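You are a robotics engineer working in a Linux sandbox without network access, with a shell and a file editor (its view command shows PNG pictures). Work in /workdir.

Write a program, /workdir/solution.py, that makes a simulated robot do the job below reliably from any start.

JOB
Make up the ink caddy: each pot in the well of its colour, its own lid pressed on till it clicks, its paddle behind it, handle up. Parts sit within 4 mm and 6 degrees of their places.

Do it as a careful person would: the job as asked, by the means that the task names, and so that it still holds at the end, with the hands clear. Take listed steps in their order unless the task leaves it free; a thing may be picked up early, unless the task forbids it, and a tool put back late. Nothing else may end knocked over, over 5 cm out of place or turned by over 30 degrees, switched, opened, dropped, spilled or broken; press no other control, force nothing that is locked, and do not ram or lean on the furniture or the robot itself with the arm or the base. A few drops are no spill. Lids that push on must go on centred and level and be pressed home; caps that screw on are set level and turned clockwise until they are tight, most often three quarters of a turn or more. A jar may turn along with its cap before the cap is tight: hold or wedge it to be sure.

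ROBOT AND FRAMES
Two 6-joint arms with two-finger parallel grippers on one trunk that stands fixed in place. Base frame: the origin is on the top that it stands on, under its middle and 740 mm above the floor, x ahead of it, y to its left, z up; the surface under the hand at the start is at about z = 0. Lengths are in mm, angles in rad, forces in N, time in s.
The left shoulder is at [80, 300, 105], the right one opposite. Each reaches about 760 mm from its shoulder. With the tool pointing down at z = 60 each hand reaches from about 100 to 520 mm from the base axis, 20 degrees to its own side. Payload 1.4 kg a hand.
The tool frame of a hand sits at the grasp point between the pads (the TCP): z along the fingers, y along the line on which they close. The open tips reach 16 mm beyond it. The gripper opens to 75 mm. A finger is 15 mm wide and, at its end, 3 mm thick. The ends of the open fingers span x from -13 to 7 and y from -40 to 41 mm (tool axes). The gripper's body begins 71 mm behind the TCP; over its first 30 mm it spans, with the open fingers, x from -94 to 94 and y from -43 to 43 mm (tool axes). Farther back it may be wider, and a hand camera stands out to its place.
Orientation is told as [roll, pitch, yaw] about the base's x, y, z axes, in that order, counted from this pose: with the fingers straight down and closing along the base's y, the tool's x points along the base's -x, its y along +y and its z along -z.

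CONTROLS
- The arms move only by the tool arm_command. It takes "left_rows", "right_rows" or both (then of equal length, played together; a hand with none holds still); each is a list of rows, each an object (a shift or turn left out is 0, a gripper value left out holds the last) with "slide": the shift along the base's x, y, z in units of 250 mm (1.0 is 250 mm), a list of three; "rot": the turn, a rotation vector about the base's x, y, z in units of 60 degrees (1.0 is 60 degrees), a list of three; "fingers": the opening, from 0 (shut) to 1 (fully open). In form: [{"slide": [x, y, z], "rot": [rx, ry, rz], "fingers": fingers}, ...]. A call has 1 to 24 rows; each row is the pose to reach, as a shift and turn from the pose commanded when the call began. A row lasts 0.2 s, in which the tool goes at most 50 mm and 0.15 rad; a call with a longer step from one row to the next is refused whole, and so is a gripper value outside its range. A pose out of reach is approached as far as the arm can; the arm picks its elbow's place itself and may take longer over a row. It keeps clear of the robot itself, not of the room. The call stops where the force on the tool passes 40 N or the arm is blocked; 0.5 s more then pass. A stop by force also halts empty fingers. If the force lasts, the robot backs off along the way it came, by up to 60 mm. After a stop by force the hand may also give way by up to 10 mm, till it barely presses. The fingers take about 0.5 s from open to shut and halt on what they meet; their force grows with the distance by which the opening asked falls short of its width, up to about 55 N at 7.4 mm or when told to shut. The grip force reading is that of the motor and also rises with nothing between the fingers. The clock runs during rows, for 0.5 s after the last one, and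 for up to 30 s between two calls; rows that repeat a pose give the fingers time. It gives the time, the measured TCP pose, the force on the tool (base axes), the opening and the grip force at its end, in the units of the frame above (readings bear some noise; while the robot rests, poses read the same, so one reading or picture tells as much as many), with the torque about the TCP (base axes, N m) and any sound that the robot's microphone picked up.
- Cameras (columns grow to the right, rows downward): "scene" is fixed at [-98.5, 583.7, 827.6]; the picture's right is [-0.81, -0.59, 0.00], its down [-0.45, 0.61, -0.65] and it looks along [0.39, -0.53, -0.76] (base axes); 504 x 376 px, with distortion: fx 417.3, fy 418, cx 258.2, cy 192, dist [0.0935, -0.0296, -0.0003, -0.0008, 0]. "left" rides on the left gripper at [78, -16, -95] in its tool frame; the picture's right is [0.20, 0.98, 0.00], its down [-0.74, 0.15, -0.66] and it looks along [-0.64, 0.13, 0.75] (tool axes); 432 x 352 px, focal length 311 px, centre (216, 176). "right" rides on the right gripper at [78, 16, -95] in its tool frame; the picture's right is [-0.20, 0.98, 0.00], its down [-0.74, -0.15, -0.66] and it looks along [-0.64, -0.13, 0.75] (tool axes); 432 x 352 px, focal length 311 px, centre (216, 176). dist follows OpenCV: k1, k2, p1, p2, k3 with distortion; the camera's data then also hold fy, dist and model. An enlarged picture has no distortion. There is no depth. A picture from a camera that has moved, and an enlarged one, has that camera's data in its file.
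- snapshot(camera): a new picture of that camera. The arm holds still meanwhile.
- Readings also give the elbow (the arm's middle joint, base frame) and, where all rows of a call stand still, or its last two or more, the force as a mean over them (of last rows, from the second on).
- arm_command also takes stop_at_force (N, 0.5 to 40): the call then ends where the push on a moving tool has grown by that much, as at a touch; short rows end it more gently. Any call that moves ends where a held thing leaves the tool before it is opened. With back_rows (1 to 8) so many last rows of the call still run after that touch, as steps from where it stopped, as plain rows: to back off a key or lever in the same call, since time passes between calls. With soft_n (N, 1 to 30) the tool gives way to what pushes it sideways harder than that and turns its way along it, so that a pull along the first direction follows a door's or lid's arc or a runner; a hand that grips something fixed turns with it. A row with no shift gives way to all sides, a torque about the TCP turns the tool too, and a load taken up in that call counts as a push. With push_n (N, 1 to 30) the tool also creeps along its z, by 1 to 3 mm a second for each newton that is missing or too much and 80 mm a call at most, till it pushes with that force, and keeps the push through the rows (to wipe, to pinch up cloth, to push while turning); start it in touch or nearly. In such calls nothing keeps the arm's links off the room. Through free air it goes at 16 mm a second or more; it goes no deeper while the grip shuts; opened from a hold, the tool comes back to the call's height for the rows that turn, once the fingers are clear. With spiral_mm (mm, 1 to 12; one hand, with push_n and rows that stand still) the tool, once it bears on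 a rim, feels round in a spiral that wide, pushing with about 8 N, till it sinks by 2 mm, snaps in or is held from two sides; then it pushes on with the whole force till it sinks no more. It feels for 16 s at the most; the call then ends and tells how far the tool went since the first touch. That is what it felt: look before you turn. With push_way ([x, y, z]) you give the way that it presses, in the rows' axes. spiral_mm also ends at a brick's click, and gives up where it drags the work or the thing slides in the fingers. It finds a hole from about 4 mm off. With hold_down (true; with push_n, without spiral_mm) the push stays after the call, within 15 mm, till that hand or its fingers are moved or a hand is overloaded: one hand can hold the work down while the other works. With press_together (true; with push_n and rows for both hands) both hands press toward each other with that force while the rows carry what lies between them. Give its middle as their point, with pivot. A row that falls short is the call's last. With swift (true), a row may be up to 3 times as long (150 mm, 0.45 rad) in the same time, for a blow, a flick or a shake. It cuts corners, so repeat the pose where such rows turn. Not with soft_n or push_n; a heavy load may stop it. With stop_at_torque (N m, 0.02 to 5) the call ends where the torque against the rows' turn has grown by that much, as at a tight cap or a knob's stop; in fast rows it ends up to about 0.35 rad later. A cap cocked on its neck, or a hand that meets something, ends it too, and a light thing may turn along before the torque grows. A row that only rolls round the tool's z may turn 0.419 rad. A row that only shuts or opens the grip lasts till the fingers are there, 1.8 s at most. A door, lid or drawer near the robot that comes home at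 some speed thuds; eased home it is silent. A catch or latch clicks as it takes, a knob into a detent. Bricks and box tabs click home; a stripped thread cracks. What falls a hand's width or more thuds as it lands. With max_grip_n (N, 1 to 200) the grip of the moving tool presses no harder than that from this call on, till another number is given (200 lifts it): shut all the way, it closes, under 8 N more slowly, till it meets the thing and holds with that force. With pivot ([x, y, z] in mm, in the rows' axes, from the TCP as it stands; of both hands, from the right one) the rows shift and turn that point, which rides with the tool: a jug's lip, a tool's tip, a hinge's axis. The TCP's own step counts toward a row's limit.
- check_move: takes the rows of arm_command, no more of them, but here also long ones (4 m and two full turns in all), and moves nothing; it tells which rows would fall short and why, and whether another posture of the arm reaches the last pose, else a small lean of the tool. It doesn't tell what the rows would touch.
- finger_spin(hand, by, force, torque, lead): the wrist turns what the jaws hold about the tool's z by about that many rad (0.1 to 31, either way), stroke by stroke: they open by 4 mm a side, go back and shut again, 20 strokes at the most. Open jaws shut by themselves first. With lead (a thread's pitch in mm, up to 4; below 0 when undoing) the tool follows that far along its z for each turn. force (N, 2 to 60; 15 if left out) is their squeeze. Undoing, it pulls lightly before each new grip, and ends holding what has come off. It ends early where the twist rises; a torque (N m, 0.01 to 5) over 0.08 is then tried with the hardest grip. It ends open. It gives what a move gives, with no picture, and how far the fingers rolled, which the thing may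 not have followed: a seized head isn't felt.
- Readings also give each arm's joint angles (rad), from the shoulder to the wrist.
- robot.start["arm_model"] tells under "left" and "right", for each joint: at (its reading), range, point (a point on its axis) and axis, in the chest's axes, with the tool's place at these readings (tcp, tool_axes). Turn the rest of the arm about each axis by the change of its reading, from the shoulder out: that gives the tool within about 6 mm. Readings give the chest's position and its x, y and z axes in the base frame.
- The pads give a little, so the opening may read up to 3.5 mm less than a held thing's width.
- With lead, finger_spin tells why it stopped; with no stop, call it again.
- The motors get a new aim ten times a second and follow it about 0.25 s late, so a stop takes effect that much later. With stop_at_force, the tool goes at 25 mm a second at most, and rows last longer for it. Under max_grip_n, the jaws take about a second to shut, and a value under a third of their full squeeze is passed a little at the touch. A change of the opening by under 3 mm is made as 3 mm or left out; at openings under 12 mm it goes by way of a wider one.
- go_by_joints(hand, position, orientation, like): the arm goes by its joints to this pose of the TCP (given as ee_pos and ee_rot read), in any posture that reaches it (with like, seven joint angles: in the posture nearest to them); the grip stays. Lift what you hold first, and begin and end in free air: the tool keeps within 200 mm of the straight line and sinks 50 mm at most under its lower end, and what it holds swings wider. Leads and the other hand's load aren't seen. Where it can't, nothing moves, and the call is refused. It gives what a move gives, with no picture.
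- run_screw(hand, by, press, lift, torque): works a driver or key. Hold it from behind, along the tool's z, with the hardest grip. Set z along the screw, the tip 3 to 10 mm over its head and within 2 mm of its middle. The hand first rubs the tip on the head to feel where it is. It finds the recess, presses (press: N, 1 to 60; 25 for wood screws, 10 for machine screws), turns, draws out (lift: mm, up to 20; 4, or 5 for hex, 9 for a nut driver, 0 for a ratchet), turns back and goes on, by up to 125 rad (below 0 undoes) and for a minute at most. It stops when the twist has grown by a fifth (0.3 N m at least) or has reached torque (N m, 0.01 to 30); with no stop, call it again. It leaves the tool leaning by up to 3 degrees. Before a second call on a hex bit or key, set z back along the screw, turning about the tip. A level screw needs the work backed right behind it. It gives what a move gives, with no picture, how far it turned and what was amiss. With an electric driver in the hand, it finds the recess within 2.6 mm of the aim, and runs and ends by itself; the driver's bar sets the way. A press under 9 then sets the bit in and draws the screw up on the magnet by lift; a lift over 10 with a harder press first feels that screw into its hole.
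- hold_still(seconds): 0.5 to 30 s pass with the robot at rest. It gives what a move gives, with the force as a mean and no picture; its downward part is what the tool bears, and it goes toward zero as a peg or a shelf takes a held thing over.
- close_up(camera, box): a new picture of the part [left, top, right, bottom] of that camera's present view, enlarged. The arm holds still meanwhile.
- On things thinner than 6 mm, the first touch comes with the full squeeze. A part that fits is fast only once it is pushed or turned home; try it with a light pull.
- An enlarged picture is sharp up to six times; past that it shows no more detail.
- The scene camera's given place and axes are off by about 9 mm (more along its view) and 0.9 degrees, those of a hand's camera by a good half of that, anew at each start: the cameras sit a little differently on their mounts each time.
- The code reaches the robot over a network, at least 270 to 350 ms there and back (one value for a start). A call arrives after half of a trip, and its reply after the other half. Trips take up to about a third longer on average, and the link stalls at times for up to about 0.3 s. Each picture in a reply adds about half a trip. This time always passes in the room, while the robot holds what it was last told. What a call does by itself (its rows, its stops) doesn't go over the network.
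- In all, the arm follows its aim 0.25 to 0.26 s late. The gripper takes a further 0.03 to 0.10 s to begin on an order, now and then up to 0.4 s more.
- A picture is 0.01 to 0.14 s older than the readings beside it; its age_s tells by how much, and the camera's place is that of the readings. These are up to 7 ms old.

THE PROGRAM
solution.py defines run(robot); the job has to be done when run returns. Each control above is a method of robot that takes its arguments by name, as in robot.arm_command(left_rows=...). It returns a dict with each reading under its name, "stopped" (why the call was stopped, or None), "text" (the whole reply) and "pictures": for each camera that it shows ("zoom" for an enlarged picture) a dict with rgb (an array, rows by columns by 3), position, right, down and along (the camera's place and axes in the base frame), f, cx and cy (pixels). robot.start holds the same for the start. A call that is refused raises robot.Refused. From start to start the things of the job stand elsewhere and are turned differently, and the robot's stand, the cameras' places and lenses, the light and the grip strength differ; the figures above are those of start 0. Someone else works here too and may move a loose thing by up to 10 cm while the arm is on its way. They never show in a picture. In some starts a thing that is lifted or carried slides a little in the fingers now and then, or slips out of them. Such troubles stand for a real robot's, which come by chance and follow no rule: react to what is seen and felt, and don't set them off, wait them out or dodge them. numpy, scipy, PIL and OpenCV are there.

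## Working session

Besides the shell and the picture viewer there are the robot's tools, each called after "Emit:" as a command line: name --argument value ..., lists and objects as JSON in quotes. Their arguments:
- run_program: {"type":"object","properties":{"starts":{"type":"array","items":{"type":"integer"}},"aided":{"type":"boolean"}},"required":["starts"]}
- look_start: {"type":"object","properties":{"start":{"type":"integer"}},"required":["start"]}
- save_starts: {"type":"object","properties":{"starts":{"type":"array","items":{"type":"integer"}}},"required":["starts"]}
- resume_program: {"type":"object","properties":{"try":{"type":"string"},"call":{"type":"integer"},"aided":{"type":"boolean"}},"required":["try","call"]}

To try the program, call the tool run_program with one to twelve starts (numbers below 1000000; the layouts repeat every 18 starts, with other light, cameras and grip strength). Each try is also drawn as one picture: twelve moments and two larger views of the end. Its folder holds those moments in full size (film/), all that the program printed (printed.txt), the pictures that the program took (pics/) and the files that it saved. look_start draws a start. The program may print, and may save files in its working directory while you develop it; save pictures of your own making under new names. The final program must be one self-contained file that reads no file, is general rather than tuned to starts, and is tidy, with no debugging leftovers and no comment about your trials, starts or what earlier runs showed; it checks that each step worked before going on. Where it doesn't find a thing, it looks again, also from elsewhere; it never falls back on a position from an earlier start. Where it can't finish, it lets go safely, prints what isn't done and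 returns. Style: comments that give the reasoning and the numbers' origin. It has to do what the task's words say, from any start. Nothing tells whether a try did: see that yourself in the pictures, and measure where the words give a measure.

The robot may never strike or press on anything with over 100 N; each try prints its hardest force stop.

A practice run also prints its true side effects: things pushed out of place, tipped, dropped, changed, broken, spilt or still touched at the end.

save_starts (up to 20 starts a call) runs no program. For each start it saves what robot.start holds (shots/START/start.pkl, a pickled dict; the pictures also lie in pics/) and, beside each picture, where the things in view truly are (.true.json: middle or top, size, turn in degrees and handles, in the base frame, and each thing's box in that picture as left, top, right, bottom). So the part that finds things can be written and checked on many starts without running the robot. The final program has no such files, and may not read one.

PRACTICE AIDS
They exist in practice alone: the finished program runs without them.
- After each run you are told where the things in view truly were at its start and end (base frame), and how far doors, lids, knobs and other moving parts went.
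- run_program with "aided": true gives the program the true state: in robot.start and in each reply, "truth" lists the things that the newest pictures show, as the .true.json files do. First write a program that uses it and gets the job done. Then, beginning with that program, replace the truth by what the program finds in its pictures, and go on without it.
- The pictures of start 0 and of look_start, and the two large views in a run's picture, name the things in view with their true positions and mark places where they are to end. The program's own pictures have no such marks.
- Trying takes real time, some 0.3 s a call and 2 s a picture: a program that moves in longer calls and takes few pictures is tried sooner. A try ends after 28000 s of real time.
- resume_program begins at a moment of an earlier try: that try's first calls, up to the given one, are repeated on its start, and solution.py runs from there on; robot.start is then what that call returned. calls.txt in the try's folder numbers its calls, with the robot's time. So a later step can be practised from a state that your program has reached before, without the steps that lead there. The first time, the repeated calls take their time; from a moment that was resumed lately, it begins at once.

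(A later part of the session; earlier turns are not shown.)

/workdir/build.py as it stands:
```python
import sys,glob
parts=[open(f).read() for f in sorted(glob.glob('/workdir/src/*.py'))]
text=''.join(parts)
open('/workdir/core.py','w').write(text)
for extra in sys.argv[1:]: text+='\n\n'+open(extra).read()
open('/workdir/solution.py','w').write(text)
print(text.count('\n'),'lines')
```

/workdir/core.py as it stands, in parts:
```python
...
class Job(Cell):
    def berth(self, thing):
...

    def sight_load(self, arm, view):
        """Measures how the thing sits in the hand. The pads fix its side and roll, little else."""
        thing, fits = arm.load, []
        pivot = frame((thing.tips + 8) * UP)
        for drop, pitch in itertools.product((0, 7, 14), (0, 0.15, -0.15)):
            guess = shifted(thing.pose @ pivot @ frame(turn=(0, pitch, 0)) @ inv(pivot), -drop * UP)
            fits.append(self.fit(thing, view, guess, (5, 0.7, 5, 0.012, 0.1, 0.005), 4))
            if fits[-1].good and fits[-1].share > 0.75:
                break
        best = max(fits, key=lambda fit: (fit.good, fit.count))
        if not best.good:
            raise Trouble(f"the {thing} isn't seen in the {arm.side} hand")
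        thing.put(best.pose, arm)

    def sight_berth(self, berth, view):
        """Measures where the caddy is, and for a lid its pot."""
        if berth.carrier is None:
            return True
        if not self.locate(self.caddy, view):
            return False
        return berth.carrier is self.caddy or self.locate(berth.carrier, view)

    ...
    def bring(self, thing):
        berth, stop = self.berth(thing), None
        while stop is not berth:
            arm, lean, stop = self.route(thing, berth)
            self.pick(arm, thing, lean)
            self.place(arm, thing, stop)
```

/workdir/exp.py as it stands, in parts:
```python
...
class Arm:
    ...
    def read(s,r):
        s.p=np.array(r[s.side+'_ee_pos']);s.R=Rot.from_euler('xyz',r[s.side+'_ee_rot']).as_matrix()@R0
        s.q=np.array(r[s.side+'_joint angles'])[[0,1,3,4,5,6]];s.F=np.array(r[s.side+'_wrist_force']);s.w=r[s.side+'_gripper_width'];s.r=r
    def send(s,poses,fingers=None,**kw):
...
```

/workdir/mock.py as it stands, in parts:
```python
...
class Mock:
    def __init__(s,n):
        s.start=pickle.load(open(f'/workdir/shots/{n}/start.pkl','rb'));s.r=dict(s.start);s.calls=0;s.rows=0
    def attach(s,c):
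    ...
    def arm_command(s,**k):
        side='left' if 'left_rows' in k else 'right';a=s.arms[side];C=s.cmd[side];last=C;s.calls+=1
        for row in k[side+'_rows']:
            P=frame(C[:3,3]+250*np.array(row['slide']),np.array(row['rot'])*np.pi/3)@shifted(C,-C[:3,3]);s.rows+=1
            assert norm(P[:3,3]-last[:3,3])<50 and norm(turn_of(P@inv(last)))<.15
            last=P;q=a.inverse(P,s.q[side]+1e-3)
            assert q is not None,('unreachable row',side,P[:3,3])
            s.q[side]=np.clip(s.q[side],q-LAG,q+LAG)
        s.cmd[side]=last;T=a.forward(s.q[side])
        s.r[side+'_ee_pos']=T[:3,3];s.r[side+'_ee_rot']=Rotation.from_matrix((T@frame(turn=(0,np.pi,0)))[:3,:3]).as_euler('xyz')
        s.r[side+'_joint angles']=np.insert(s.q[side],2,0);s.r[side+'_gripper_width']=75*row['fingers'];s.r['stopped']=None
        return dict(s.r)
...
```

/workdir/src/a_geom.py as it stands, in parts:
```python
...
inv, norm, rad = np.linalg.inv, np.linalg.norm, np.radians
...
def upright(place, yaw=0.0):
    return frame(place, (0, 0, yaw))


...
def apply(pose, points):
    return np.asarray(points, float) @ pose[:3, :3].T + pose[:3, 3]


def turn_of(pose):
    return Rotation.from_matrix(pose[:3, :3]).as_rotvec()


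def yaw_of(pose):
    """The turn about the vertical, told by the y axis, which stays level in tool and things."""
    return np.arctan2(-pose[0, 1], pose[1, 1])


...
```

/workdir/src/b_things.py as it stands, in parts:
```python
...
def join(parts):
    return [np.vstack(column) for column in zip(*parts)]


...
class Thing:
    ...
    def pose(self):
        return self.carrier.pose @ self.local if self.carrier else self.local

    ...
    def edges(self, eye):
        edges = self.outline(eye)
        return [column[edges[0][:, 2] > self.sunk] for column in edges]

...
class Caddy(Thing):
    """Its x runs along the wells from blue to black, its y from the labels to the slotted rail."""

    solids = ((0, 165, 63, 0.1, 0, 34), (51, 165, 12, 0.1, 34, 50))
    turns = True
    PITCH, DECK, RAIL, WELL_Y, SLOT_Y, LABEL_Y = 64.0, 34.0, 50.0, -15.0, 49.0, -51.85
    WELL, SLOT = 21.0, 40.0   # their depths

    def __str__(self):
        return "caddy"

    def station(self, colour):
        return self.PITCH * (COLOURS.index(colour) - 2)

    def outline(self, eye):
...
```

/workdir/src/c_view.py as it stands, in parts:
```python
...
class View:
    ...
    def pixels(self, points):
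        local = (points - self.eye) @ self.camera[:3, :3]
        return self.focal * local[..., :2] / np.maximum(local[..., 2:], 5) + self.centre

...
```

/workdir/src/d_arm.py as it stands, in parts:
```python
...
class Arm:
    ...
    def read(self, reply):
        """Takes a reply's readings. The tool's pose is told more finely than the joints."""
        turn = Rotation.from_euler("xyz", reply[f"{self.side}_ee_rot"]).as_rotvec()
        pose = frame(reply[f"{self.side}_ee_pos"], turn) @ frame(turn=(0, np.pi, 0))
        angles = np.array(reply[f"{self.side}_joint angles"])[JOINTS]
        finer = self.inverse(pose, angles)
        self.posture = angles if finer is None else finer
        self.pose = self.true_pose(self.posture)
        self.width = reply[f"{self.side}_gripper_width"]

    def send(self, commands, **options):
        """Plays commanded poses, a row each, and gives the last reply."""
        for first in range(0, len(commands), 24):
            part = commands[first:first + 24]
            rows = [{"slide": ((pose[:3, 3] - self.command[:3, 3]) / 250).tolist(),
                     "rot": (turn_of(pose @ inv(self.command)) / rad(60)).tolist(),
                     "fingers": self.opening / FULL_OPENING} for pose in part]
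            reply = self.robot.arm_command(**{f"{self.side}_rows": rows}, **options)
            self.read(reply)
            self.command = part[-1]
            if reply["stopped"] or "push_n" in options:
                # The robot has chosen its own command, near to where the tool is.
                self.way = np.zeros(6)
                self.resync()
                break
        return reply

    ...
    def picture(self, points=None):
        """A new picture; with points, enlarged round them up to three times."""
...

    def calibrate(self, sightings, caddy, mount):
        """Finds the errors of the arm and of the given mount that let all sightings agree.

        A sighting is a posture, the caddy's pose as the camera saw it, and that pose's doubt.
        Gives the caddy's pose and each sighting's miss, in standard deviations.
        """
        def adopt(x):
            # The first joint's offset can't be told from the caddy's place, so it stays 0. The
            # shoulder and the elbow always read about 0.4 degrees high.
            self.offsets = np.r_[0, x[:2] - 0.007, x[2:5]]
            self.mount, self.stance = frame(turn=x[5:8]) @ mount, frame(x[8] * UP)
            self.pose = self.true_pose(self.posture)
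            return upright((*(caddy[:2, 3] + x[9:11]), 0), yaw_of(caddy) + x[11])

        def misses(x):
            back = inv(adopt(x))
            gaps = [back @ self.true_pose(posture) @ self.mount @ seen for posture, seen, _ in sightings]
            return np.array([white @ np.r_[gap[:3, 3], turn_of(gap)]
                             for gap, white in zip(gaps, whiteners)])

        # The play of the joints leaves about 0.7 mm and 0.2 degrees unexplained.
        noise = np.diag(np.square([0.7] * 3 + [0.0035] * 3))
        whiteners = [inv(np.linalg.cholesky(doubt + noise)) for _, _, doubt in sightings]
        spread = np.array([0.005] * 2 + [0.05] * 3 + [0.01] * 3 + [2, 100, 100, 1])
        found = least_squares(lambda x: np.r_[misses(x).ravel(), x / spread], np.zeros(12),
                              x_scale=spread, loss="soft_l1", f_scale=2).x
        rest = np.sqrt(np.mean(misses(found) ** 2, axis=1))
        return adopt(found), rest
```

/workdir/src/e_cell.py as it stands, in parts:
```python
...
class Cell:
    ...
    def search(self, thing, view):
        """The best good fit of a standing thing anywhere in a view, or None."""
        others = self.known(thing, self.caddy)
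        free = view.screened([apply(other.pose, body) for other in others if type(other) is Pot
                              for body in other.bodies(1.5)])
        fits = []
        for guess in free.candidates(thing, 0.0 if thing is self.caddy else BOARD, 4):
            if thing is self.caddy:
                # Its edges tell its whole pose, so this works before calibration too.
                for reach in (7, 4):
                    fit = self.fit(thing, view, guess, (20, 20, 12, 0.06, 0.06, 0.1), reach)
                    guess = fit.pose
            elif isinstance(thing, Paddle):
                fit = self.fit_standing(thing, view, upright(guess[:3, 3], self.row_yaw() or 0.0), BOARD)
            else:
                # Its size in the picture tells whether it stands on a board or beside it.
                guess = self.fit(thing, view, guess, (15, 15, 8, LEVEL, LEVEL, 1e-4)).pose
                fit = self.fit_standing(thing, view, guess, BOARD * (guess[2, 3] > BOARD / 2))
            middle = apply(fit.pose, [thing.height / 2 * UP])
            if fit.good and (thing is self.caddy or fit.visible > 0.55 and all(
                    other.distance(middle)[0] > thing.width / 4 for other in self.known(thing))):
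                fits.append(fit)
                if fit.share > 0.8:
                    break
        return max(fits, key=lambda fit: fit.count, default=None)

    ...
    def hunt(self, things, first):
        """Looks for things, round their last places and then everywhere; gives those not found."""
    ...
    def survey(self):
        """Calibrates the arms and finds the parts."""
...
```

```bash
cd /workdir; (python3 mock2.py 1 2 3 5 6 7 8 9 > /tmp/a.txt 2>&1 & python3 mock2.py 10 11 12 13 14 15 16 17 > /tmp/b.txt 2>&1; wait); cat /tmp/a.txt /tmp/b.txt | tr -d '\n' | sed 's/\([0-9]* \[\)/\n\1/g' | cut -c1-330
```

```text
1 [308. -19.] 184 1604 11  bla l22,whi l10,red l10,yel l10,blu l10,,blu r14,yel r10,red r10,whi r10,bla r10,,blu r14 l18,yel r22,red r14,whi r10,bla r10,no truth blue lidno truth black lidno truth white paddleTraceback (most recent call last):  File "/workdir/mock2.py", line 23, in <module>    try: c.bring(cur)         ~~~~~~~^^
10 [344. -41.] 189 1674 12  bla l30,whi l18,red l10,yel l10,blu l10,,blu r14,yel r10,red r10,whi r10,bla r10,,blu r22 l18,yel r22,red r14,whi r10,bla r10,
11 [335. 105.] 229 2060 15  bla l10,whi l10,red l10,yel l10,blu l10,,blu r10 l10,yel l26,red l26,whi r10,bla r10,,blu r14 l22,yel r14 l22,red r14 l22,whi r26,bla r14,
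12 [321.  -7.] 184 1634 10  bla l22,whi l10,red l10,yel l10,blu l10,,blu r18,yel r10,red r10,whi r10,bla r10,,blu r14 l18,yel r26,red r14,whi r10,bla r10,
13 [387.  11.] 201 1813 12  bla l26,whi l14,red l10,yel l10,blu l10,,blu r30,yel r18,red r10,whi r10,bla r10,,blu r26 l22,yel r26 l22,red r26,whi r18,bla r10,
14 [352. 102.] 230 2057 14  bla l10,whi l10,red l10,yel l10,blu l10,,blu r10 l10,yel l22,red l22,whi r10,bla r10,,blu r14 l22,yel r14 l22,red r14 l22,whi r26,bla r14,
15 [339. -48.] 187 1660 11  bla l30,whi l18,red l10,yel l10,blu l10,,blu r14,yel r10,red r10,whi r10,bla r10,,blu r22 l18,yel r22,red r14,whi r10,bla r10,
16 [375. -10.] 199 1776 12  bla l26,whi l18,red l10,yel l10,blu l10,,blu r26,yel r14,red r10,whi r10,bla r10,,blu r22 l26,yel r22 l26,red r22,whi r14,bla r10,
17 [384. -10.] 196 1734 12  bla l26,whi l18,red l10,yel l10,blu l10,,blu r26,yel r14,red r10,whi r10,bla r10,,blu r22 l26,yel r22 l26,red r22,whi r14,bla r10,
```

```bash
cd /workdir; cat > dev_log.py <<'EOF'
import pickle,time,os,traceback
from PIL import Image
np.set_printoptions(suppress=True,precision=1,linewidth=200)
class Spy:
    def __init__(s,robot): s.r=robot;s.start=robot.start;s.Refused=robot.Refused;s.n=0;s.keys=None;s.loud=False
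    def __getattr__(s,name):
        def call(**k):
            r=getattr(s.r,name)(**k);s.n+=1;s.last=r
            if name=='arm_command':
                s.keys=s.keys or set(r)
                extra={x:r[x] for x in r if x not in s.keys or 'sound' in x and r[x]}
                side='left' if 'left_rows' in k else 'right'
                if r['stopped'] or extra: print(f'  #{s.n} stopped',r['stopped'],extra)
                if s.loud: print(f'  #{s.n}',side,'pos',np.array(r[side+'_ee_pos']),'F',np.array(r[side+'_wrist_force']),'w',r[side+'_gripper_width'],r[side+'_gripper_force'])
                odd=[l for l in r['text'].split('\n') if not l.startswith(('left_','right_','t:','chest'))]
                if odd and s.odd!=odd: print(f'  #{s.n} text',odd)
                s.odd=odd
            return r
        return call
    odd=None
SPY=[None];SHOTS=[];FITS=[]
def pose_txt(P): return f"{P[:3,3]} tilt {np.degrees(turn_of(inv(upright(0,yaw_of(P)))@P))[:2]} yaw {np.degrees(yaw_of(P)):.1f}"
def spy_on(cls,name,after):
    old=getattr(cls,name)
    def new(self,*a,**k):
        out=old(self,*a,**k);after(self,out,*a);return out
    setattr(cls,name,new)
def _fit(self,fit,thing,view,*a):
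    self.lastfit=fit
    if not SHOTS or SHOTS[-1][0] is not view.rgb: flush();SHOTS.append([view.rgb,view,{},SPY[0].n])
    old=SHOTS[-1][2].get(str(thing))
    if fit.good or not old or not old[0].good: SHOTS[-1][2][str(thing)]=(fit,thing.edges(apply(inv(fit.pose),view.eye))[0])
def flush():
    while SHOTS:
        rgb,view,fits,n=SHOTS.pop();im=cv2.resize((255*rgb**.8*(.7+.3*view.open[...,None])).astype('uint8'),None,fx=2,fy=2,interpolation=cv2.INTER_CUBIC)
        for name,(fit,pts) in fits.items():
            for u in view.pixels(apply(fit.pose,pts))*2: cv2.circle(im,tuple(np.clip(u,-9,9999).astype(int)),1,(0,255,0) if fit.good else (255,0,255),-1)
        cv2.putText(im,str(n),(5,22),0,.8,(255,255,0),2);os.makedirs('ov',exist_ok=True);Image.fromarray(im).save(f'ov/{n:03d}.jpg',quality=85)
def ftxt(f): return f"[{f.count} {f.share:.2f} r{f.resemblance:.2f} v{f.visible:.2f} s{f.strain:.1f}]"
spy_on(Cell,'fit',_fit)
spy_on(Cell,'calibrate',lambda s,m,a:print('calib',a.side,m,np.degrees(a.offsets),a.mount[:3,3],'z',a.stance[2,3].round(1),pose_txt(s.caddy.pose),'#',SPY[0].n))
spy_on(Cell,'hunt',lambda s,left,things,a:print('hunt #',SPY[0].n,'missing',[str(t) for t in left],[f'{t} {t.pose[:3,3]}' for t in things if t.local is not None]))
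spy_on(Job,'route',lambda s,o,t,b:print(f'== {t} #{SPY[0].n}',o[0].side,round(np.degrees(o[1])),'direct' if o[2] is b else 'relay',o[2].pose[:3,3]))
spy_on(Job,'sight_load',lambda s,o,a,v:print(f'  load #{SPY[0].n}',ftxt(s.lastfit),'in hand',a.load.local[:3,3],pose_txt(a.load.pose)))
spy_on(Job,'sight_berth',lambda s,o,b,v:print(f'  berth',o,ftxt(s.lastfit),pose_txt(b.pose)))
spy_on(Arm,'grip',lambda s,o,w:print(f'  grip #{SPY[0].n}',w,'->',s.width,o[s.side+'_gripper_force'],'at',s.pose[:3,3]))
spy_on(Arm,'settle',lambda s,o,g,p,t:print(f'  settle #{SPY[0].n}',apply(s.pose,p)-apply(g,p)))
def save(job,name):
    robots=[a.robot for a in job.arms]
    for a in job.arms: a.robot=None
    job.robot=None;job.lastfit=None
    pickle.dump(state(job),open(name,'wb'))
    for a,r in zip(job.arms,robots): a.robot=r
    job.robot=robots[0]
def state(job):
    th=[job.caddy]+job.parts;ref=lambda x:None if x is None else ('a',job.arms.index(x)) if x in job.arms else ('t',th.index(x))
    return dict(n=SPY[0].n,things=[{**t.__dict__,'carrier':ref(t.carrier)} for t in th],arms=[{**a.__dict__,'load':ref(a.load)} for a in job.arms])
def restore(robot,name):
    S=pickle.load(open(name,'rb'));now=robot.start;robot.start=pickle.load(open(os.path.dirname(name)+'/start.pkl','rb'));job=Job(robot);robot.n=S['n']
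    th=[job.caddy]+job.parts;ref=lambda x:x and (job.arms if x[0]=='a' else th)[x[1]]
    for t,d in zip(th,S['things']): t.__dict__.update(d);t.carrier=ref(d['carrier'])
    for a,d in zip(job.arms,S['arms']): a.__dict__.update(d);a.load=ref(d['load']);a.robot=robot
    return job
def begin(robot,resume=None):
    SPY[0]=robot=Spy(robot)
    job=restore(robot,resume) if resume else Job(robot)
    pickle.dump(robot.start,open('start.pkl','wb'))
    return job
def mark(job): save(job,f'at{SPY[0].n}.pkl')
EOF
cat > dev1.py <<'EOF'
def run(robot):
    job=begin(robot)
    try:
        job.survey();mark(job)
        for pot in sorted(job.pots,key=lambda t:-norm(job.berth(t).pose[:3,3]-job.left.base)):
            job.bring(pot);print('  seated',job.seated,SPY[0].last.get('left_wrist_force'));mark(job)
    except Exception: traceback.print_exc(file=__import__('sys').stdout)
    flush()
EOF
python3 build.py dev_log.py dev1.py
```

```text
1261 lines
```

Emit:
run_program --starts '[0]'

```text
start 0: the program ran to its end; ended at 123 s after 67 calls; force stops 0; side effects: caddy pot black is still touched; picture: runs/013_start0/film.png
truly, at the start (base frame, mm): ink caddy middle [354.0, -8.0, 25.0], turned -99.0 degrees; blue ink pot middle [398.0, 354.0, 35.0], turned -106.0 degrees; blue ink paddle middle [412.0, -366.0, 59.0], turned -90.0 degrees; yellow ink pot middle [295.0, 430.0, 35.0], turned -106.0 degrees; yellow ink paddle middle [411.0, -228.0, 59.0], turned -90.0 degrees; red ink pot middle [404.0, 430.0, 35.0], turned -106.0 degrees; red ink paddle middle [411.0, -319.0, 59.0], turned -90.0 degrees; white ink pot middle [363.0, 286.0, 35.0], turned -106.0 degrees; white ink paddle middle [412.0, -412.0, 59.0], turned -90.0 degrees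; black ink pot middle [270.0, 344.0, 35.0], turned -106.0 degrees; black ink paddle middle [411.0, -274.0, 59.0], turned -90.0 degrees; blue pot lid middle [330.0, -398.0, 16.0], turned -90.0 degrees; yellow pot lid middle [330.0, -242.0, 16.0], turned -90.0 degrees; red pot lid middle [238.0, -287.0, 16.0], turned -63.0 degrees; white pot lid middle [330.0, -320.0, 16.0], turned -90.0 degrees; black pot lid middle [250.0, -360.0, 16.0], turned -90.0 degrees
truly, at the end (base frame, mm): ink caddy middle [354.0, -8.0, 25.0], turned -99.0 degrees; blue ink pot middle [398.0, 354.0, 35.0], turned -106.0 degrees; blue ink paddle middle [412.0, -366.0, 59.0], turned -90.0 degrees; yellow ink pot middle [295.0, 430.0, 35.0], turned -106.0 degrees; yellow ink paddle middle [411.0, -228.0, 59.0], turned -90.0 degrees; red ink pot middle [404.0, 430.0, 35.0], turned -106.0 degrees; red ink paddle middle [411.0, -320.0, 59.0], turned -90.0 degrees; white ink pot middle [363.0, 286.0, 35.0], turned -106.0 degrees; white ink paddle middle [412.0, -412.0, 59.0], turned -90.0 degrees; black ink pot middle [292.0, -87.0, 99.0], turned -179.0 degrees; black ink paddle middle [411.0, -273.0, 59.0], turned -90.0 degrees; blue pot lid middle [330.0, -398.0, 16.0], turned -90.0 degrees; yellow pot lid middle [330.0, -242.0, 16.0], turned -90.0 degrees; red pot lid middle [238.0, -287.0, 16.0], turned -63.0 degrees; white pot lid middle [330.0, -320.0, 16.0], turned -90.0 degrees; black pot lid middle [250.0, -360.0, 16.0], turned -90.0 degrees
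 joints allow a turn about the tool's z of: [2.269, -2.269]"]
  #47 stopped None {"right joints allow a turn about the tool's z of": [2.094, -2.094]}
  #47 text ["right joints allow a turn about the tool's z of: [2.094, -2.094]"]
  #49 stopped None {"right joints allow a turn about the tool's z of": [2.269, -2.094]}
  #49 text ["right joints allow a turn about the tool's z of: [2.269, -2.094]"]
  #51 stopped None {"right joints allow a turn about the tool's z of": [2.094, -2.094]}
  #51 text ["right joints allow a turn about the tool's z of: [2.094, -2.094]"]
  #53 stopped None {"right joints allow a turn about the tool's z of": [1.396, -1.396]}
  #53 text ["right joints allow a turn about the tool's z of: [1.396, -1.396]"]
  #55 stopped None {"right joints allow a turn about the tool's z of": [2.094, -2.094]}
  #55 text ["right joints allow a turn about the tool's z of: [2.094, -2.094]"]
hunt # 56 missing [] ['blue paddle [ 404.  -361.8    8.2]', 'yellow paddle [ 263.2 -262.6    9.4]', 'red paddle [ 397.6 -316.9    8.3]', 'white paddle [ 577.7 -215.2    9.1]', 'black paddle [ 391.2 -270.6    8.5]', 'blue lid [ 317.9 -395.1    8.3]', 'yellow lid [ 321.5 -238.2    8.2]', 'red lid [ 227.3 -284.2    8.3]', 'white lid [ 321.5 -316.2    9.2]', 'black lid [ 240.4 -357.3    8.4]']
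== black pot #56 left 22 direct [ 311.3 -128.2   13. ]
  #57 stopped None {"right joints allow a turn about the tool's z of": [2.269, -2.269]}
  #57 text ["right joints allow a turn about the tool's z of: [2.269, -2.269]"]
  #58 text ["left joints allow a turn about the tool's z of: [2.269, -2.094]"]
  #63 stopped None {'left_mean force': [-1.82, 0.48, 0.01], 'right_mean force': [1.57, -0.21, 1.44]}
  grip #63 0.0 -> 43.5 54.8 at [260.8 346.1  52.3]
  #66 text ["left joints allow a turn about the tool's z of: [2.094, -2.094]"]
Traceback (most recent call last):
  File "solution.py", line 1259, in run
    job.bring(pot);print('  seated',job.seated,SPY[0].last.get('left_wrist_force'));mark(job)
    ~~~~~~~~~^^^^^
  File "solution.py", line 1180, in bring
    self.place(arm, thing, stop)
    ~~~~~~~~~~^^^^^^^^^^^^^^^^^^
  File "solution.py", line 1142, in place
    self.sight_load(arm, view)
    ~~~~~~~~~~~~~~~^^^^^^^^^^^
  File "solution.py", line 1208, in new
    out=old(self,*a,**k);after(self,out,*a);return out
  File "solution.py", line 1114, in sight_load
    raise Trouble(f"the {thing} isn't seen in the {arm.side} hand")
<run_path>.Trouble: the black pot isn't seen in the left hand
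```

```bash
cd /workdir; python3 - <<'EOF'
s=open('dev_log.py').read()
s=s.replace("if x not in s.keys or 'sound' in x and r[x]}","if x not in s.keys and 'allow a turn' not in x and 'mean force' not in x}")
s=s.replace("l.startswith(('left_','right_','t:','chest'))]","l.startswith(('left_','right_','t:','chest')) and 'allow a turn' not in l]")
s=s.replace("import pickle,time,os,traceback","import pickle,time,os,traceback,sys\nOUT=open('log.txt','w',buffering=1)\ndef print(*a): OUT.write(' '.join(map(str,a))+'\\n')")
open('dev_log.py','w').write(s)
s=open('dev1.py').read()
s=s.replace("file=__import__('sys').stdout","file=OUT")
open('dev1.py','w').write(s)
EOF
grep -v "allow a turn" runs/013_start0/printed.txt | head -20; ls runs/013_start0/ov; cat mont.py
```

```text
calib left [0.6 0.8 0.2 0.5 0.6 0.8 0.9] [ 0.  -0.4 -0.4  1.5  0.  -3. ] [ 77.1  -9.6 -88.9] z -0.5 [347.   -4.3   0. ] tilt [0. 0.] yaw -99.4 # 19
hunt # 25 missing [] ['blue pot [394.5 359.7   2.4]', 'yellow pot [287.  434.3   8.4]', 'red pot [395.5 433.6   8.8]', 'white pot [354.7 290.8   9.2]', 'black pot [263.8 348.7   6.7]']
calib right [0.9 0.3 0.6 0.6 0.7 1.3] [ 0.  -0.4 -0.2  3.1  1.5 -1.1] [ 79.4  12.  -94.5] z -1.2 [343.6 -12.4   0. ] tilt [0. 0.] yaw -99.6 # 44
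hunt # 56 missing [] ['blue paddle [ 404.  -361.8    8.2]', 'yellow paddle [ 263.2 -262.6    9.4]', 'red paddle [ 397.6 -316.9    8.3]', 'white paddle [ 577.7 -215.2    9.1]', 'black paddle [ 391.2 -270.6    8.5]', 'blue lid [ 317.9 -395.1    8.3]', 'yellow lid [ 321.5 -238.2    8.2]', 'red lid [ 227.3 -284.2    8.3]', 'white lid [ 321.5 -316.2    9.2]', 'black lid [ 240.4 -357.3    8.4]']
== black pot #56 left 22 direct [ 311.3 -128.2   13. ]
  #63 stopped None {'left_mean force': [-1.82, 0.48, 0.01], 'right_mean force': [1.57, -0.21, 1.44]}
  grip #63 0.0 -> 43.5 54.8 at [260.8 346.1  52.3]
Traceback (most recent call last):
  File "solution.py", line 1259, in run
    job.bring(pot);print('  seated',job.seated,SPY[0].last.get('left_wrist_force'));mark(job)
    ~~~~~~~~~^^^^^
  File "solution.py", line 1180, in bring
    self.place(arm, thing, stop)
    ~~~~~~~~~~^^^^^^^^^^^^^^^^^^
  File "solution.py", line 1142, in place
    self.sight_load(arm, view)
    ~~~~~~~~~~~~~~~^^^^^^^^^^^
  File "solution.py", line 1208, in new
    out=old(self,*a,**k);after(self,out,*a);return out
  File "solution.py", line 1114, in sight_load
005.jpg
019.jpg
021.jpg
023.jpg
025.jpg
030.jpg
044.jpg
046.jpg
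048.jpg
050.jpg
052.jpg
054.jpg
056.jpg
059.jpg
067.jpg
import sys
from PIL import Image, ImageDraw
def mont(files,out,cols=3,scale=1.0,label=True):
    ims=[Image.open(f).convert('RGB') for f in files]
    w=int(max(i.width for i in ims)*scale);h=int(max(i.height for i in ims)*scale)
    rows=(len(ims)+cols-1)//cols
    M=Image.new('RGB',(w*cols,h*rows))
    for k,(i,f) in enumerate(zip(ims,files)):
        i=i.resize((int(i.width*scale),int(i.height*scale)),Image.LANCZOS)
        if label: ImageDraw.Draw(i).text((3,3),f.split('/')[-1],fill=(255,0,255))
        M.paste(i,(w*(k%cols),h*(k//cols)))
    M.save(out)
if __name__=='__main__':
    mont(sys.argv[4:],sys.argv[1],int(sys.argv[2]),float(sys.argv[3]))
```

```bash
cd /workdir; o=runs/013_start0/ov; python3 mont.py pics/m.png 3 0.6 $o/021.jpg $o/023.jpg $o/046.jpg $o/048.jpg $o/059.jpg $o/067.jpg
```

```text
(no output)
```

View /workdir/pics/m.png

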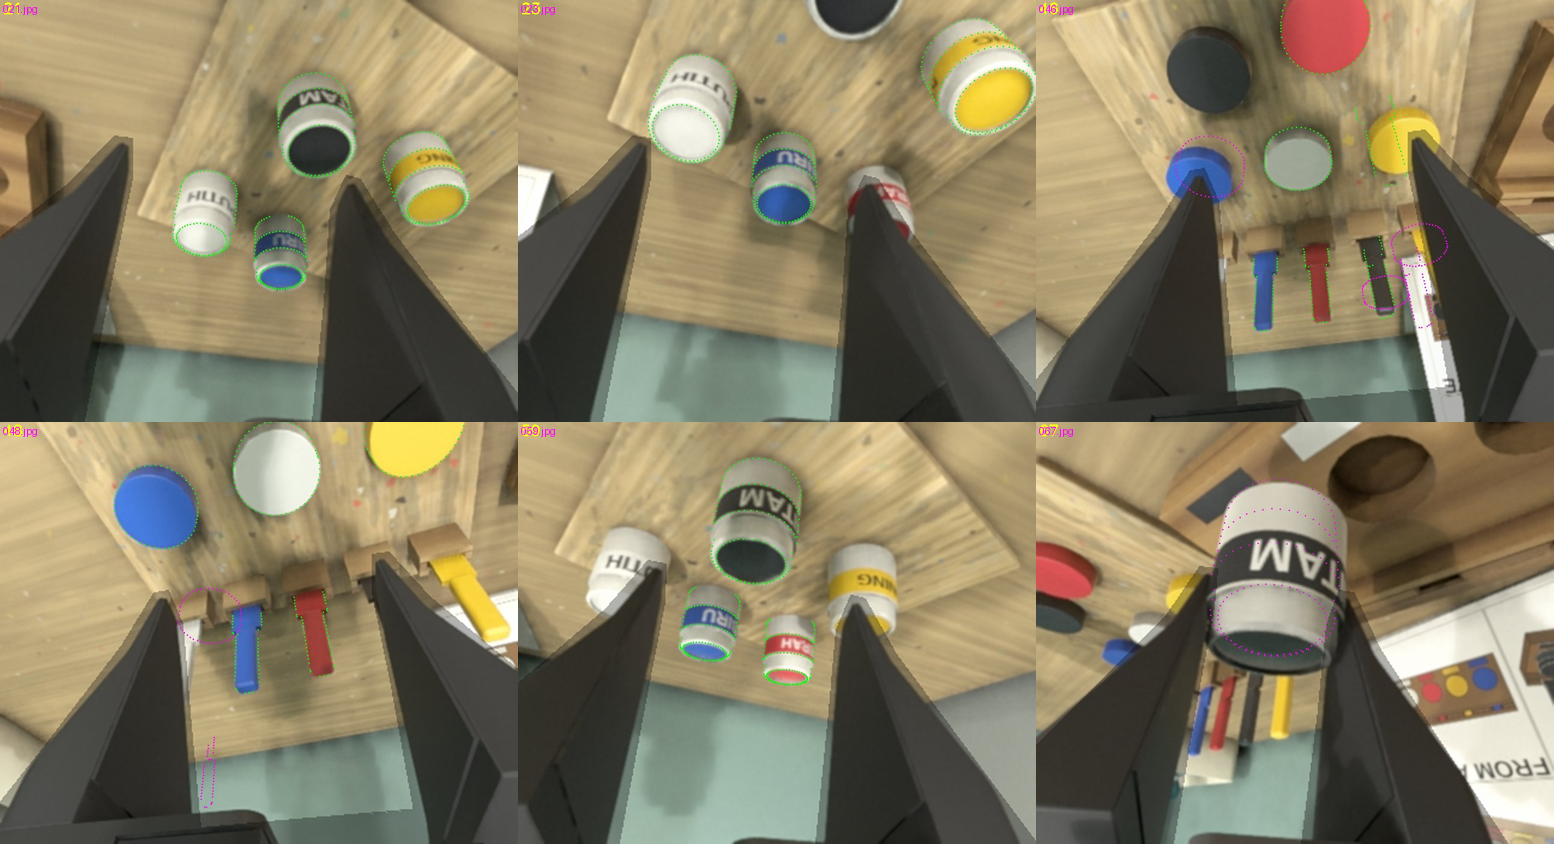

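```bash
cd /workdir; df -h . | tail -1; cat >> dev_log.py <<'EOF'
JOB=[None]
def _pic(arm,pic,*a):
    os.makedirs('views',exist_ok=True)
    S=state(JOB[0]);S['arms']=[{**d,'robot':None} for d in S['arms']]
    pickle.dump(dict(S,pic=pic,side=arm.side),open(f'views/{SPY[0].n:03d}.pkl','wb'))
spy_on(Arm,'picture',_pic)
EOF
sed -i 's/^    return job\ndef mark//' dev_log.py; python3 - <<'EOF'
s=open('/workdir/dev_log.py').read()
s=s.replace("    job=restore(robot,resume) if resume else Job(robot)\n","    JOB[0]=job=restore(robot,resume) if resume else Job(robot)\n")
open('/workdir/dev_log.py','w').write(s)
EOF
ls runs/013_start0/pics | tail -4
```

```text
/dev/vda        252G  1.8G   80G   3% /
075_left.json
075_left.png
085_left.json
085_left.png
```

View /workdir/runs/013_start0/ov/067.jpg

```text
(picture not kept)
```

```bash
cd /workdir; python3 - <<'EOF'
s=open('src/f_job.py').read()
s=s.replace('''            if fits[-1].good and fits[-1].share > 0.75:
                break
        best = max(fits, key=lambda fit: (fit.good, fit.count))
        if not best.good:''','''            if fits[-1].share > 0.75:
                break
        best = max(fits, key=lambda fit: fit.count)
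        self.fit(thing, view, best.pose, (5, 0.7, 5, 0.012, 0.1, 0.005), 1)
        if best.share < 0.55 or best.count < 20:''')
open('src/f_job.py','w').write(s)
s=open('dev1.py').read()
s=s.replace("job=begin(robot)","job=begin(robot,RESUME)").replace("job.survey();mark(job)","if not RESUME: job.survey();mark(job)")
s="RESUME='/workdir/runs/013_start0/at56.pkl'\n"+s.replace("job.bring(pot);","if pot.carrier is job.caddy: continue\n            job.bring(pot);")
open('dev1.py','w').write(s)
EOF
cat > off.py <<'EOF'
"""offline: load a saved view with the job state"""
import os,sys
os.makedirs('/tmp/off',exist_ok=True);HERE=os.getcwd();os.chdir('/tmp/off')
exec(open('/workdir/core.py').read()+open('/workdir/dev_log.py').read());os.chdir(HERE)
import builtins;print=builtins.print
class R:
    Refused=Exception
def load(run,n):
    r=R();r.start=None;SPY[0]=s=Spy(r);s.start=None
    S=pickle.load(open(f'/workdir/runs/{run}/views/{n:03d}.pkl','rb'))
    s.start=pickle.load(open(f'/workdir/runs/{run}/start.pkl','rb'));job=Job(s);s.n=n
    th=[job.caddy]+job.parts;ref=lambda x:x and (job.arms if x[0]=='a' else th)[x[1]]
    for t,d in zip(th,S['things']): t.__dict__.update(d);t.carrier=ref(d['carrier'])
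    for a,d in zip(job.arms,S['arms']): a.__dict__.update(d);a.load=ref(d['load']);a.robot=s
    arm=getattr(job,S['side']);JOB[0]=job
    return job,arm,arm.view(S['pic'])
EOF
python3 build.py dev_log.py dev1.py; tail -12 runs/013_start0/calls.txt
```

```text
1272 lines
56 98.6 s snapshot
57 103.0 s arm_command
58 105.2 s arm_command
59 105.5 s snapshot
60 108.4 s arm_command
61 110.4 s arm_command
62 111.7 s arm_command
63 113.3 s arm_command
64 114.8 s arm_command
65 117.0 s arm_command
66 122.2 s arm_command
67 122.5 s snapshot
```

Emit:
resume_program --try "013_start0" --call 56

```text
start 0: the program ran to its end; ended at 388 s after 135 calls; force stops 0; side effects: none; picture: runs/014_start0/film.png
truly, at the start (base frame, mm): ink caddy middle [354.0, -8.0, 25.0], turned -99.0 degrees; blue ink pot middle [398.0, 354.0, 35.0], turned -106.0 degrees; blue ink paddle middle [412.0, -366.0, 59.0], turned -90.0 degrees; yellow ink pot middle [295.0, 430.0, 35.0], turned -106.0 degrees; yellow ink paddle middle [411.0, -228.0, 59.0], turned -90.0 degrees; red ink pot middle [404.0, 430.0, 35.0], turned -106.0 degrees; red ink paddle middle [411.0, -319.0, 59.0], turned -90.0 degrees; white ink pot middle [363.0, 286.0, 35.0], turned -106.0 degrees; white ink paddle middle [412.0, -412.0, 59.0], turned -90.0 degrees; black ink pot middle [270.0, 344.0, 35.0], turned -106.0 degrees; black ink paddle middle [411.0, -274.0, 59.0], turned -90.0 degrees; blue pot lid middle [330.0, -398.0, 16.0], turned -90.0 degrees; yellow pot lid middle [330.0, -242.0, 16.0], turned -90.0 degrees; red pot lid middle [238.0, -287.0, 16.0], turned -63.0 degrees; white pot lid middle [330.0, -320.0, 16.0], turned -90.0 degrees; black pot lid middle [250.0,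 -360.0, 16.0], turned -90.0 degrees
truly, at the end (base frame, mm): ink caddy middle [354.0, -8.0, 25.0], turned -99.0 degrees; blue ink pot middle [359.0, 121.0, 40.0], turned 173.0 degrees; blue ink paddle middle [412.0, -366.0, 59.0], turned -90.0 degrees; yellow ink pot middle [349.0, 58.0, 40.0], turned 154.0 degrees; yellow ink paddle middle [411.0, -228.0, 59.0], turned -90.0 degrees; red ink pot middle [339.0, -5.0, 40.0], turned 164.0 degrees; red ink paddle middle [411.0, -320.0, 59.0], turned -90.0 degrees; white ink paddle middle [412.0, -412.0, 59.0], turned -90.0 degrees; black ink pot middle [317.0, -131.0, 40.0], turned -180.0 degrees; black ink paddle middle [411.0, -273.0, 59.0], turned -90.0 degrees; blue pot lid middle [330.0, -398.0, 16.0], turned -90.0 degrees; yellow pot lid middle [330.0, -242.0, 16.0], turned -90.0 degrees; red pot lid middle [238.0, -287.0, 16.0], turned -63.0 degrees; white pot lid middle [330.0, -320.0, 16.0], turned -90.0 degrees; black pot lid middle [250.0, -360.0, 16.0], turned -90.0 degrees; lid board middle [325.0, -320.0, 19.0], turned -90.0 degrees
```

```bash
cd /workdir; cat runs/014_start0/log.txt; o=runs/014_start0/ov; ls $o | tr '\n' ' '
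```

```text
== black pot #56 left 22 direct [ 311.3 -128.2   13. ]
  grip #63 0.0 -> 43.5 54.9 at [262.7 346.   52.5]
  load #67 [97 0.80 r0.07 v0.80 s0.3] in hand [18.1  0.6 41.3] [282.3 -81.3  72.1] tilt [0.7 3.5] yaw -59.9
  berth True [107 0.81 r0.12 v0.22 s0.6] [ 309.9 -129.    13.2] tilt [-0.1  0.2] yaw -9.5
  load #70 [102 0.84 r0.23 v0.80 s0.0] in hand [18.2  0.7 41.2] [ 310.9 -125.3   40.9] tilt [0.5 0.8] yaw -59.8
  berth True [84 0.88 r0.12 v0.16 s0.5] [ 312.5 -127.5   13.8] tilt [-0.   0.1] yaw -9.1
  settle #75 [-1.6  1.2 -2.2]
  load #76 [97 0.80 r0.24 v0.80 s0.0] in hand [18.2  0.7 41.3] [ 311.  -126.4   42.4] tilt [-0.1  0.5] yaw -59.6
  berth True [94 0.85 r0.12 v0.18 s0.4] [ 311.8 -127.9   13.1] tilt [-0.1  0.2] yaw -9.2
  settle #81 [ 0.3 -0.   3. ]
  load #82 [98 0.81 r0.24 v0.81 s0.1] in hand [18.2  0.7 41.3] [ 312.1 -128.    47.2] tilt [-0.1 -0.4] yaw -59.5
  berth True [88 0.78 r0.12 v0.19 s0.6] [ 311.7 -127.7   12.9] tilt [0.  0.2] yaw -9.1
  load #84 [57 0.77 r0.17 v0.71 s0.1] in hand [18.1  0.6 41.4] [ 310.7 -127.8   13.6] tilt [-0.3  0.2] yaw -59.8
  grip #85 55.0 -> 54.6 0.0 at [ 310.6 -127.6   55.8]
  seated [-0.9 -0.1  0.7] [-0.2, -1.0, -2.1]
== white pot #86 left 10 direct [321.8 -64.5  12.9]
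  grip #91 0.0 -> 43.8 54.7 at [352.  289.2  48.7]
  load #95 [64 0.74 r0.55 v0.74 s0.3] in hand [ 4.2  0.3 41.1] [303.8 -26.5  80.9] tilt [ 0.2 -0.2] yaw -64.4
  berth True [155 0.85 r0.21 v0.30 s0.4] [320.7 -65.8  13.3] tilt [-0.2  0.1] yaw -9.5
  load #97 [57 0.66 r0.55 v0.74 s0.0] in hand [ 4.3  0.4 40.9] [319.9 -66.6  42.8] tilt [-0.6 -0.2] yaw -64.2
  berth True [127 0.84 r0.12 v0.25 s0.9] [321.  -66.6  14.6] tilt [-0.2  0. ] yaw -9.4
  settle #102 [-0.1  0.9 -0.4]
  load #103 [61 0.70 r0.54 v0.74 s0.0] in hand [ 4.3  0.4 40.7] [320.9 -65.6  45.4] tilt [0. 0.] yaw -64.2
  berth True [133 0.85 r0.12 v0.26 s0.5] [322.5 -65.3  13.9] tilt [-0.1  0.1] yaw -9.2
  settle #108 [ 0.2  0.  -2. ]
  load #109 [55 0.63 r0.55 v0.74 s0.0] in hand [ 4.3  0.4 41. ] [322.7 -65.3  42.7] tilt [0.2 0.2] yaw -64.5
  berth True [132 0.85 r0.12 v0.26 s0.3] [322.3 -65.3  13.6] tilt [-0.1  0.1] yaw -9.2
  load #111 [35 0.57 r0.48 v0.70 s0.1] in hand [ 4.6  0.7 44.2] [322.8 -65.3  12.6] tilt [-0.   2.9] yaw -64.5
  grip #112 55.0 -> 54.9 0.0 at [321.1 -62.3  54.8]
  seated [ 0.4  0.  -1.1] [-3.4, 5.3, -2.6]
== red pot #113 left 10 direct [332.6  -2.2  13.5]
  grip #119 0.0 -> 43.8 55.6 at [394.4 433.7  49.3]
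  load #123 [91 0.78 r0.33 v0.78 s0.1] in hand [ 5.8  0.4 40.9] [316.2  40.   80.4] tilt [0.1 0.7] yaw -68.1
  berth True [199 0.85 r0.38 v0.39 s0.3] [330.9  -2.7  12.5] tilt [-0.1  0.1] yaw -9.7
  load #125 [90 0.78 r0.29 v0.78 s0.0] in hand [ 5.8  0.5 40.9] [328.1  -0.9  41.6] tilt [-0.4  0.6] yaw -67.7
  berth True [148 0.71 r0.25 v0.35 s0.6] [331.2  -3.5  13.6] tilt [-0.2  0. ] yaw -9.6
  settle #129 [-0.4  0.4  0.7]
  load #130 [93 0.80 r0.28 v0.78 s0.0] in hand [ 5.9  0.5 40.8] [330.8  -3.1  45.4] tilt [-0.  -0.2] yaw -67.8
  berth True [166 0.76 r0.25 v0.36 s0.4] [332.4  -1.9  12.6] tilt [-0.2  0.1] yaw -9.4
  settle #134 [-0.2 -0.3 -0.1]
  load #135 [87 0.75 r0.29 v0.78 s0.0] in hand [ 5.9  0.5 40.8] [332.2  -2.2  43.5] tilt [0.1 0.1] yaw -67.9
  berth True [155 0.70 r0.25 v0.37 s0.5] [332.6  -1.9  12.8] tilt [-0.2  0.1] yaw -9.3
  load #137 [48 0.68 r0.25 v0.69 s0.0] in hand [ 6.4  0.5 40.9] [332.7  -0.5  13.7] tilt [-0.   0.4] yaw -68.0
  grip #138 55.0 -> 54.9 0.1 at [332.    0.5  54.6]
  seated [0.1 1.3 1. ] [0.0, 0.1, -1.7]
== yellow pot #139 left 10 direct [342.9  61.3  12.6]
  grip #146 0.0 -> 43.8 55.2 at [285.9 432.7  50.5]
  load #151 [85 0.73 r0.37 v0.78 s0.3] in hand [ 6.2  0.7 41.8] [326.7 102.7  78.8] tilt [0.4 0.4] yaw -70.1
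  berth True [220 0.81 r0.75 v0.45 s0.9] [340.9  60.5  11.7] tilt [-0.   0.2] yaw -9.6
  load #153 [90 0.78 r0.37 v0.78 s0.0] in hand [ 6.4  0.7 41.7] [339.   60.1  41.8] tilt [-0.3  0.4] yaw -69.8
  berth True [212 0.81 r0.50 v0.43 s0.6] [341.1  59.7  12. ] tilt [-0.1  0.1] yaw -9.6
  settle #158 [-0.2  0.5  0.3]
  load #159 [91 0.78 r0.36 v0.78 s0.0] in hand [ 6.4  0.8 41.6] [340.9  60.2  43.4] tilt [ 0.2 -0.1] yaw -70.1
  berth True [213 0.81 r0.50 v0.44 s0.7] [342.3  61.5  11.9] tilt [-0.   0.2] yaw -9.3
  settle #162 [-0.2  0.3  0.8]
  load #163 [89 0.77 r0.33 v0.78 s0.0] in hand [ 6.4  0.7 41.6] [342.1  61.8  43.8] tilt [-0.1 -0.2] yaw -70.1
  berth True [219 0.83 r0.50 v0.44 s0.7] [342.5  61.3  11.7] tilt [-0.2  0. ] yaw -9.3
  load #165 [49 0.69 r0.37 v0.69 s0.0] in hand [ 6.9  0.7 41.6] [341.8  61.7  12.7] tilt [-0.3  0.6] yaw -70.1
  grip #166 55.0 -> 54.7 0.1 at [340.8  63.3  51.6]
  seated [-0.7  0.4  1. ] [-0.3, -0.6, -2.1]
== blue pot #167 left 10 direct [352.8 124.5  11.6]
  grip #172 0.0 -> 43.8 54.2 at [388.5 358.1  46.9]
  load #176 [91 0.78 r0.42 v0.78 s0.0] in hand [ 5.8  0.4 39.3] [339.3 164.8  81.9] tilt [-0.4  0.9] yaw -71.1
  berth True [150 0.75 r1.00 v0.34 s1.2] [350.8 123.7  11.4] tilt [0.1 0.2] yaw -9.6
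  load #178 [90 0.78 r0.41 v0.78 s0.0] in hand [ 5.9  0.4 39.4] [349.4 122.6  41.2] tilt [-1.   0.4] yaw -71.0
  berth True [202 0.83 r1.00 v0.41 s1.1] [351.6 123.2  11.2] tilt [-0.1  0.2] yaw -9.5
  settle #182 [-0.5 -0.   0.2]
  load #183 [87 0.75 r0.41 v0.78 s0.0] in hand [ 5.9  0.3 39.4] [351.1 123.2  42.4] tilt [ 0.2 -0.1] yaw -71.0
  berth True [202 0.81 r1.00 v0.41 s1.3] [352.1 124.8  11.1] tilt [-0.   0.2] yaw -9.3
  settle #186 [ 0.2 -0.1  0. ]
  load #187 [86 0.74 r0.43 v0.78 s0.0] in hand [ 5.9  0.3 39.5] [352.3 124.6  42.1] tilt [-0.2 -0.1] yaw -71.1
  berth True [202 0.83 r1.00 v0.40 s1.2] [352.2 124.7  11.2] tilt [-0.1  0.2] yaw -9.4
  load #189 [52 0.73 r0.37 v0.69 s0.1] in hand [ 6.1  0.3 39.4] [351.6 124.7  12.6] tilt [-0. -0.] yaw -71.2
  grip #190 55.0 -> 54.7 0.1 at [351.2 125.8  51.3]
  seated [-0.6 -0.   1.4] [0.4, -1.1, -1.4]
059.jpg 067.jpg 070.jpg 076.jpg 082.jpg 084.jpg 088.jpg 095.jpg 097.jpg 103.jpg 109.jpg 111.jpg 115.jpg 123.jpg 125.jpg 130.jpg 135.jpg 137.jpg 142.jpg 151.jpg 153.jpg 159.jpg 163.jpg 165.jpg 169.jpg 176.jpg 178.jpg 183.jpg 187.jpg 189.jpg 
```

```bash
cd /workdir; tail -2 runs/014_start0/calls.txt; ls runs/014_start0/*.pkl; o=runs/014_start0/ov; python3 mont.py pics/m.png 3 0.6 $o/067.jpg $o/082.jpg $o/084.jpg $o/109.jpg $o/111.jpg $o/187.jpg
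```

```text
190 385.5 s arm_command
191 387.6 s arm_command
runs/014_start0/at113.pkl
runs/014_start0/at139.pkl
runs/014_start0/at167.pkl
runs/014_start0/at191.pkl
runs/014_start0/at86.pkl
runs/014_start0/start.pkl
```

View /workdir/pics/m.png

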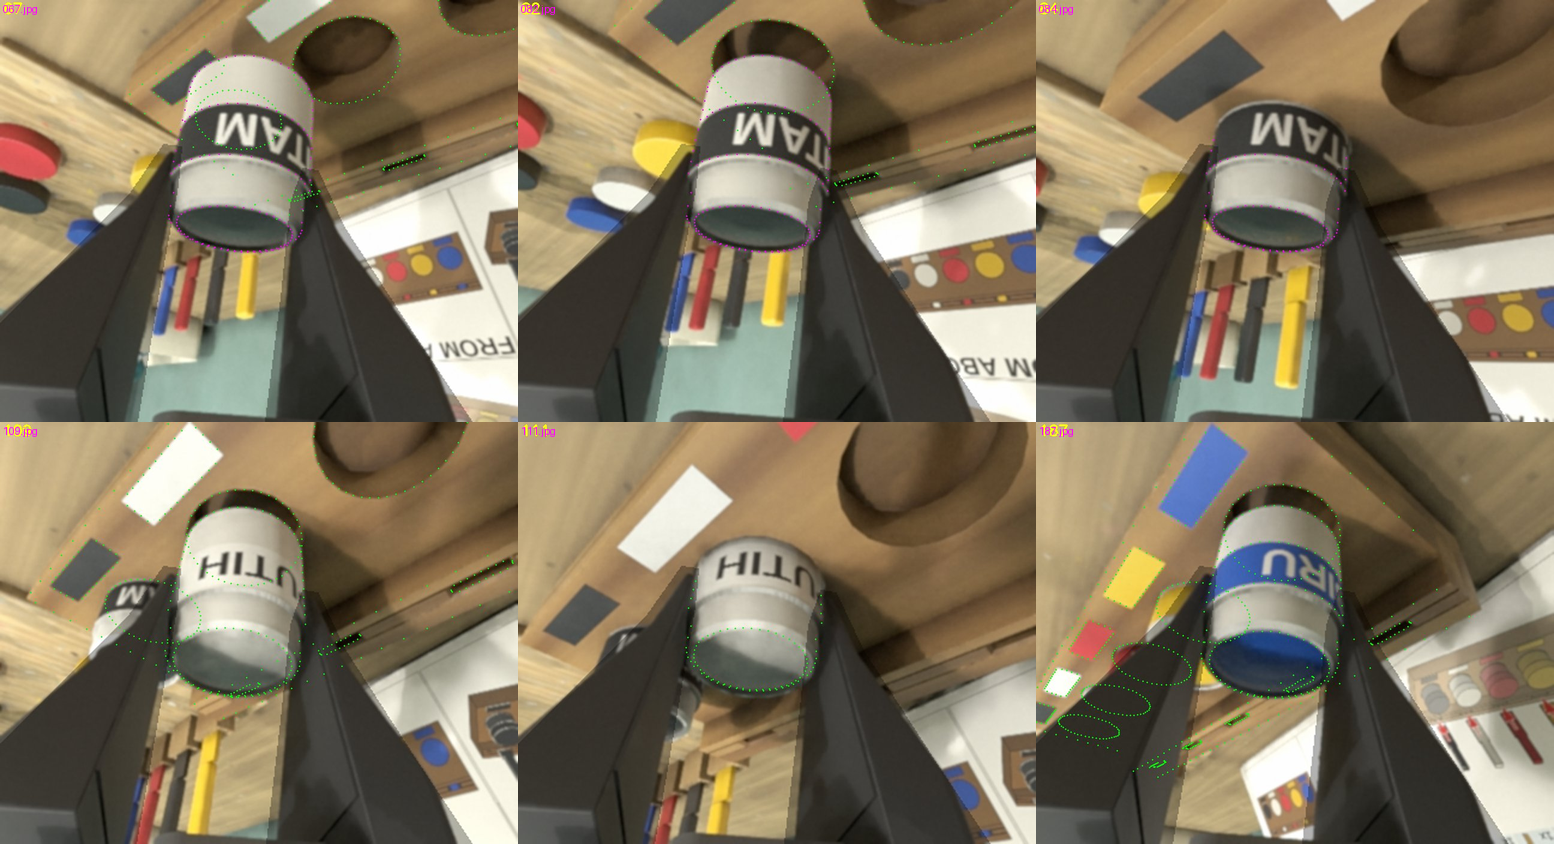

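```bash
cd /workdir; python3 - <<'EOF'
s=open('src/b_things.py').read()
s=s.replace("WELL, SLOT = 21.0, 40.0","WELL, SLOT = 20.0, 40.0")
open('src/b_things.py','w').write(s)
s=open('src/e_cell.py').read()
s=s.replace("thing is self.caddy or fit.visible > 0.55 and all(","thing is self.caddy or fit.visible > 0.65 and fit.resemblance > (0.3 if isinstance(thing, Pot) else 0.5) and all(")
open('src/e_cell.py','w').write(s)
EOF
cat > dev2.py <<'EOF'
RESUME='/workdir/runs/014_start0/at191.pkl'
def run(robot):
    job=begin(robot,RESUME)
    try:
        for p in job.paddles: p.local=None
        job.hunt(job.paddles,job.right);mark(job)
        rel=job.release
        def release(arm,berth):
            if isinstance(arm.load,Lid) and berth.carrier:
                SPY[0].loud=True;print('seated',job.seated);mark(job)
                r=arm.send([arm.command]*10,push_n=20,push_way=[0,0,-1]);print(r['text']);print(pose_txt(arm.load.pose))
                job.sight_load(arm,arm.view(arm.picture()))
            rel(arm,berth);SPY[0].loud=False
        job.release=release
        for lid in job.lids[:3]:
            job.bring(lid);mark(job)
    except Exception: traceback.print_exc(file=OUT)
    flush()
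EOF
python3 build.py dev_log.py dev2.py
```

```text
1280 lines
```

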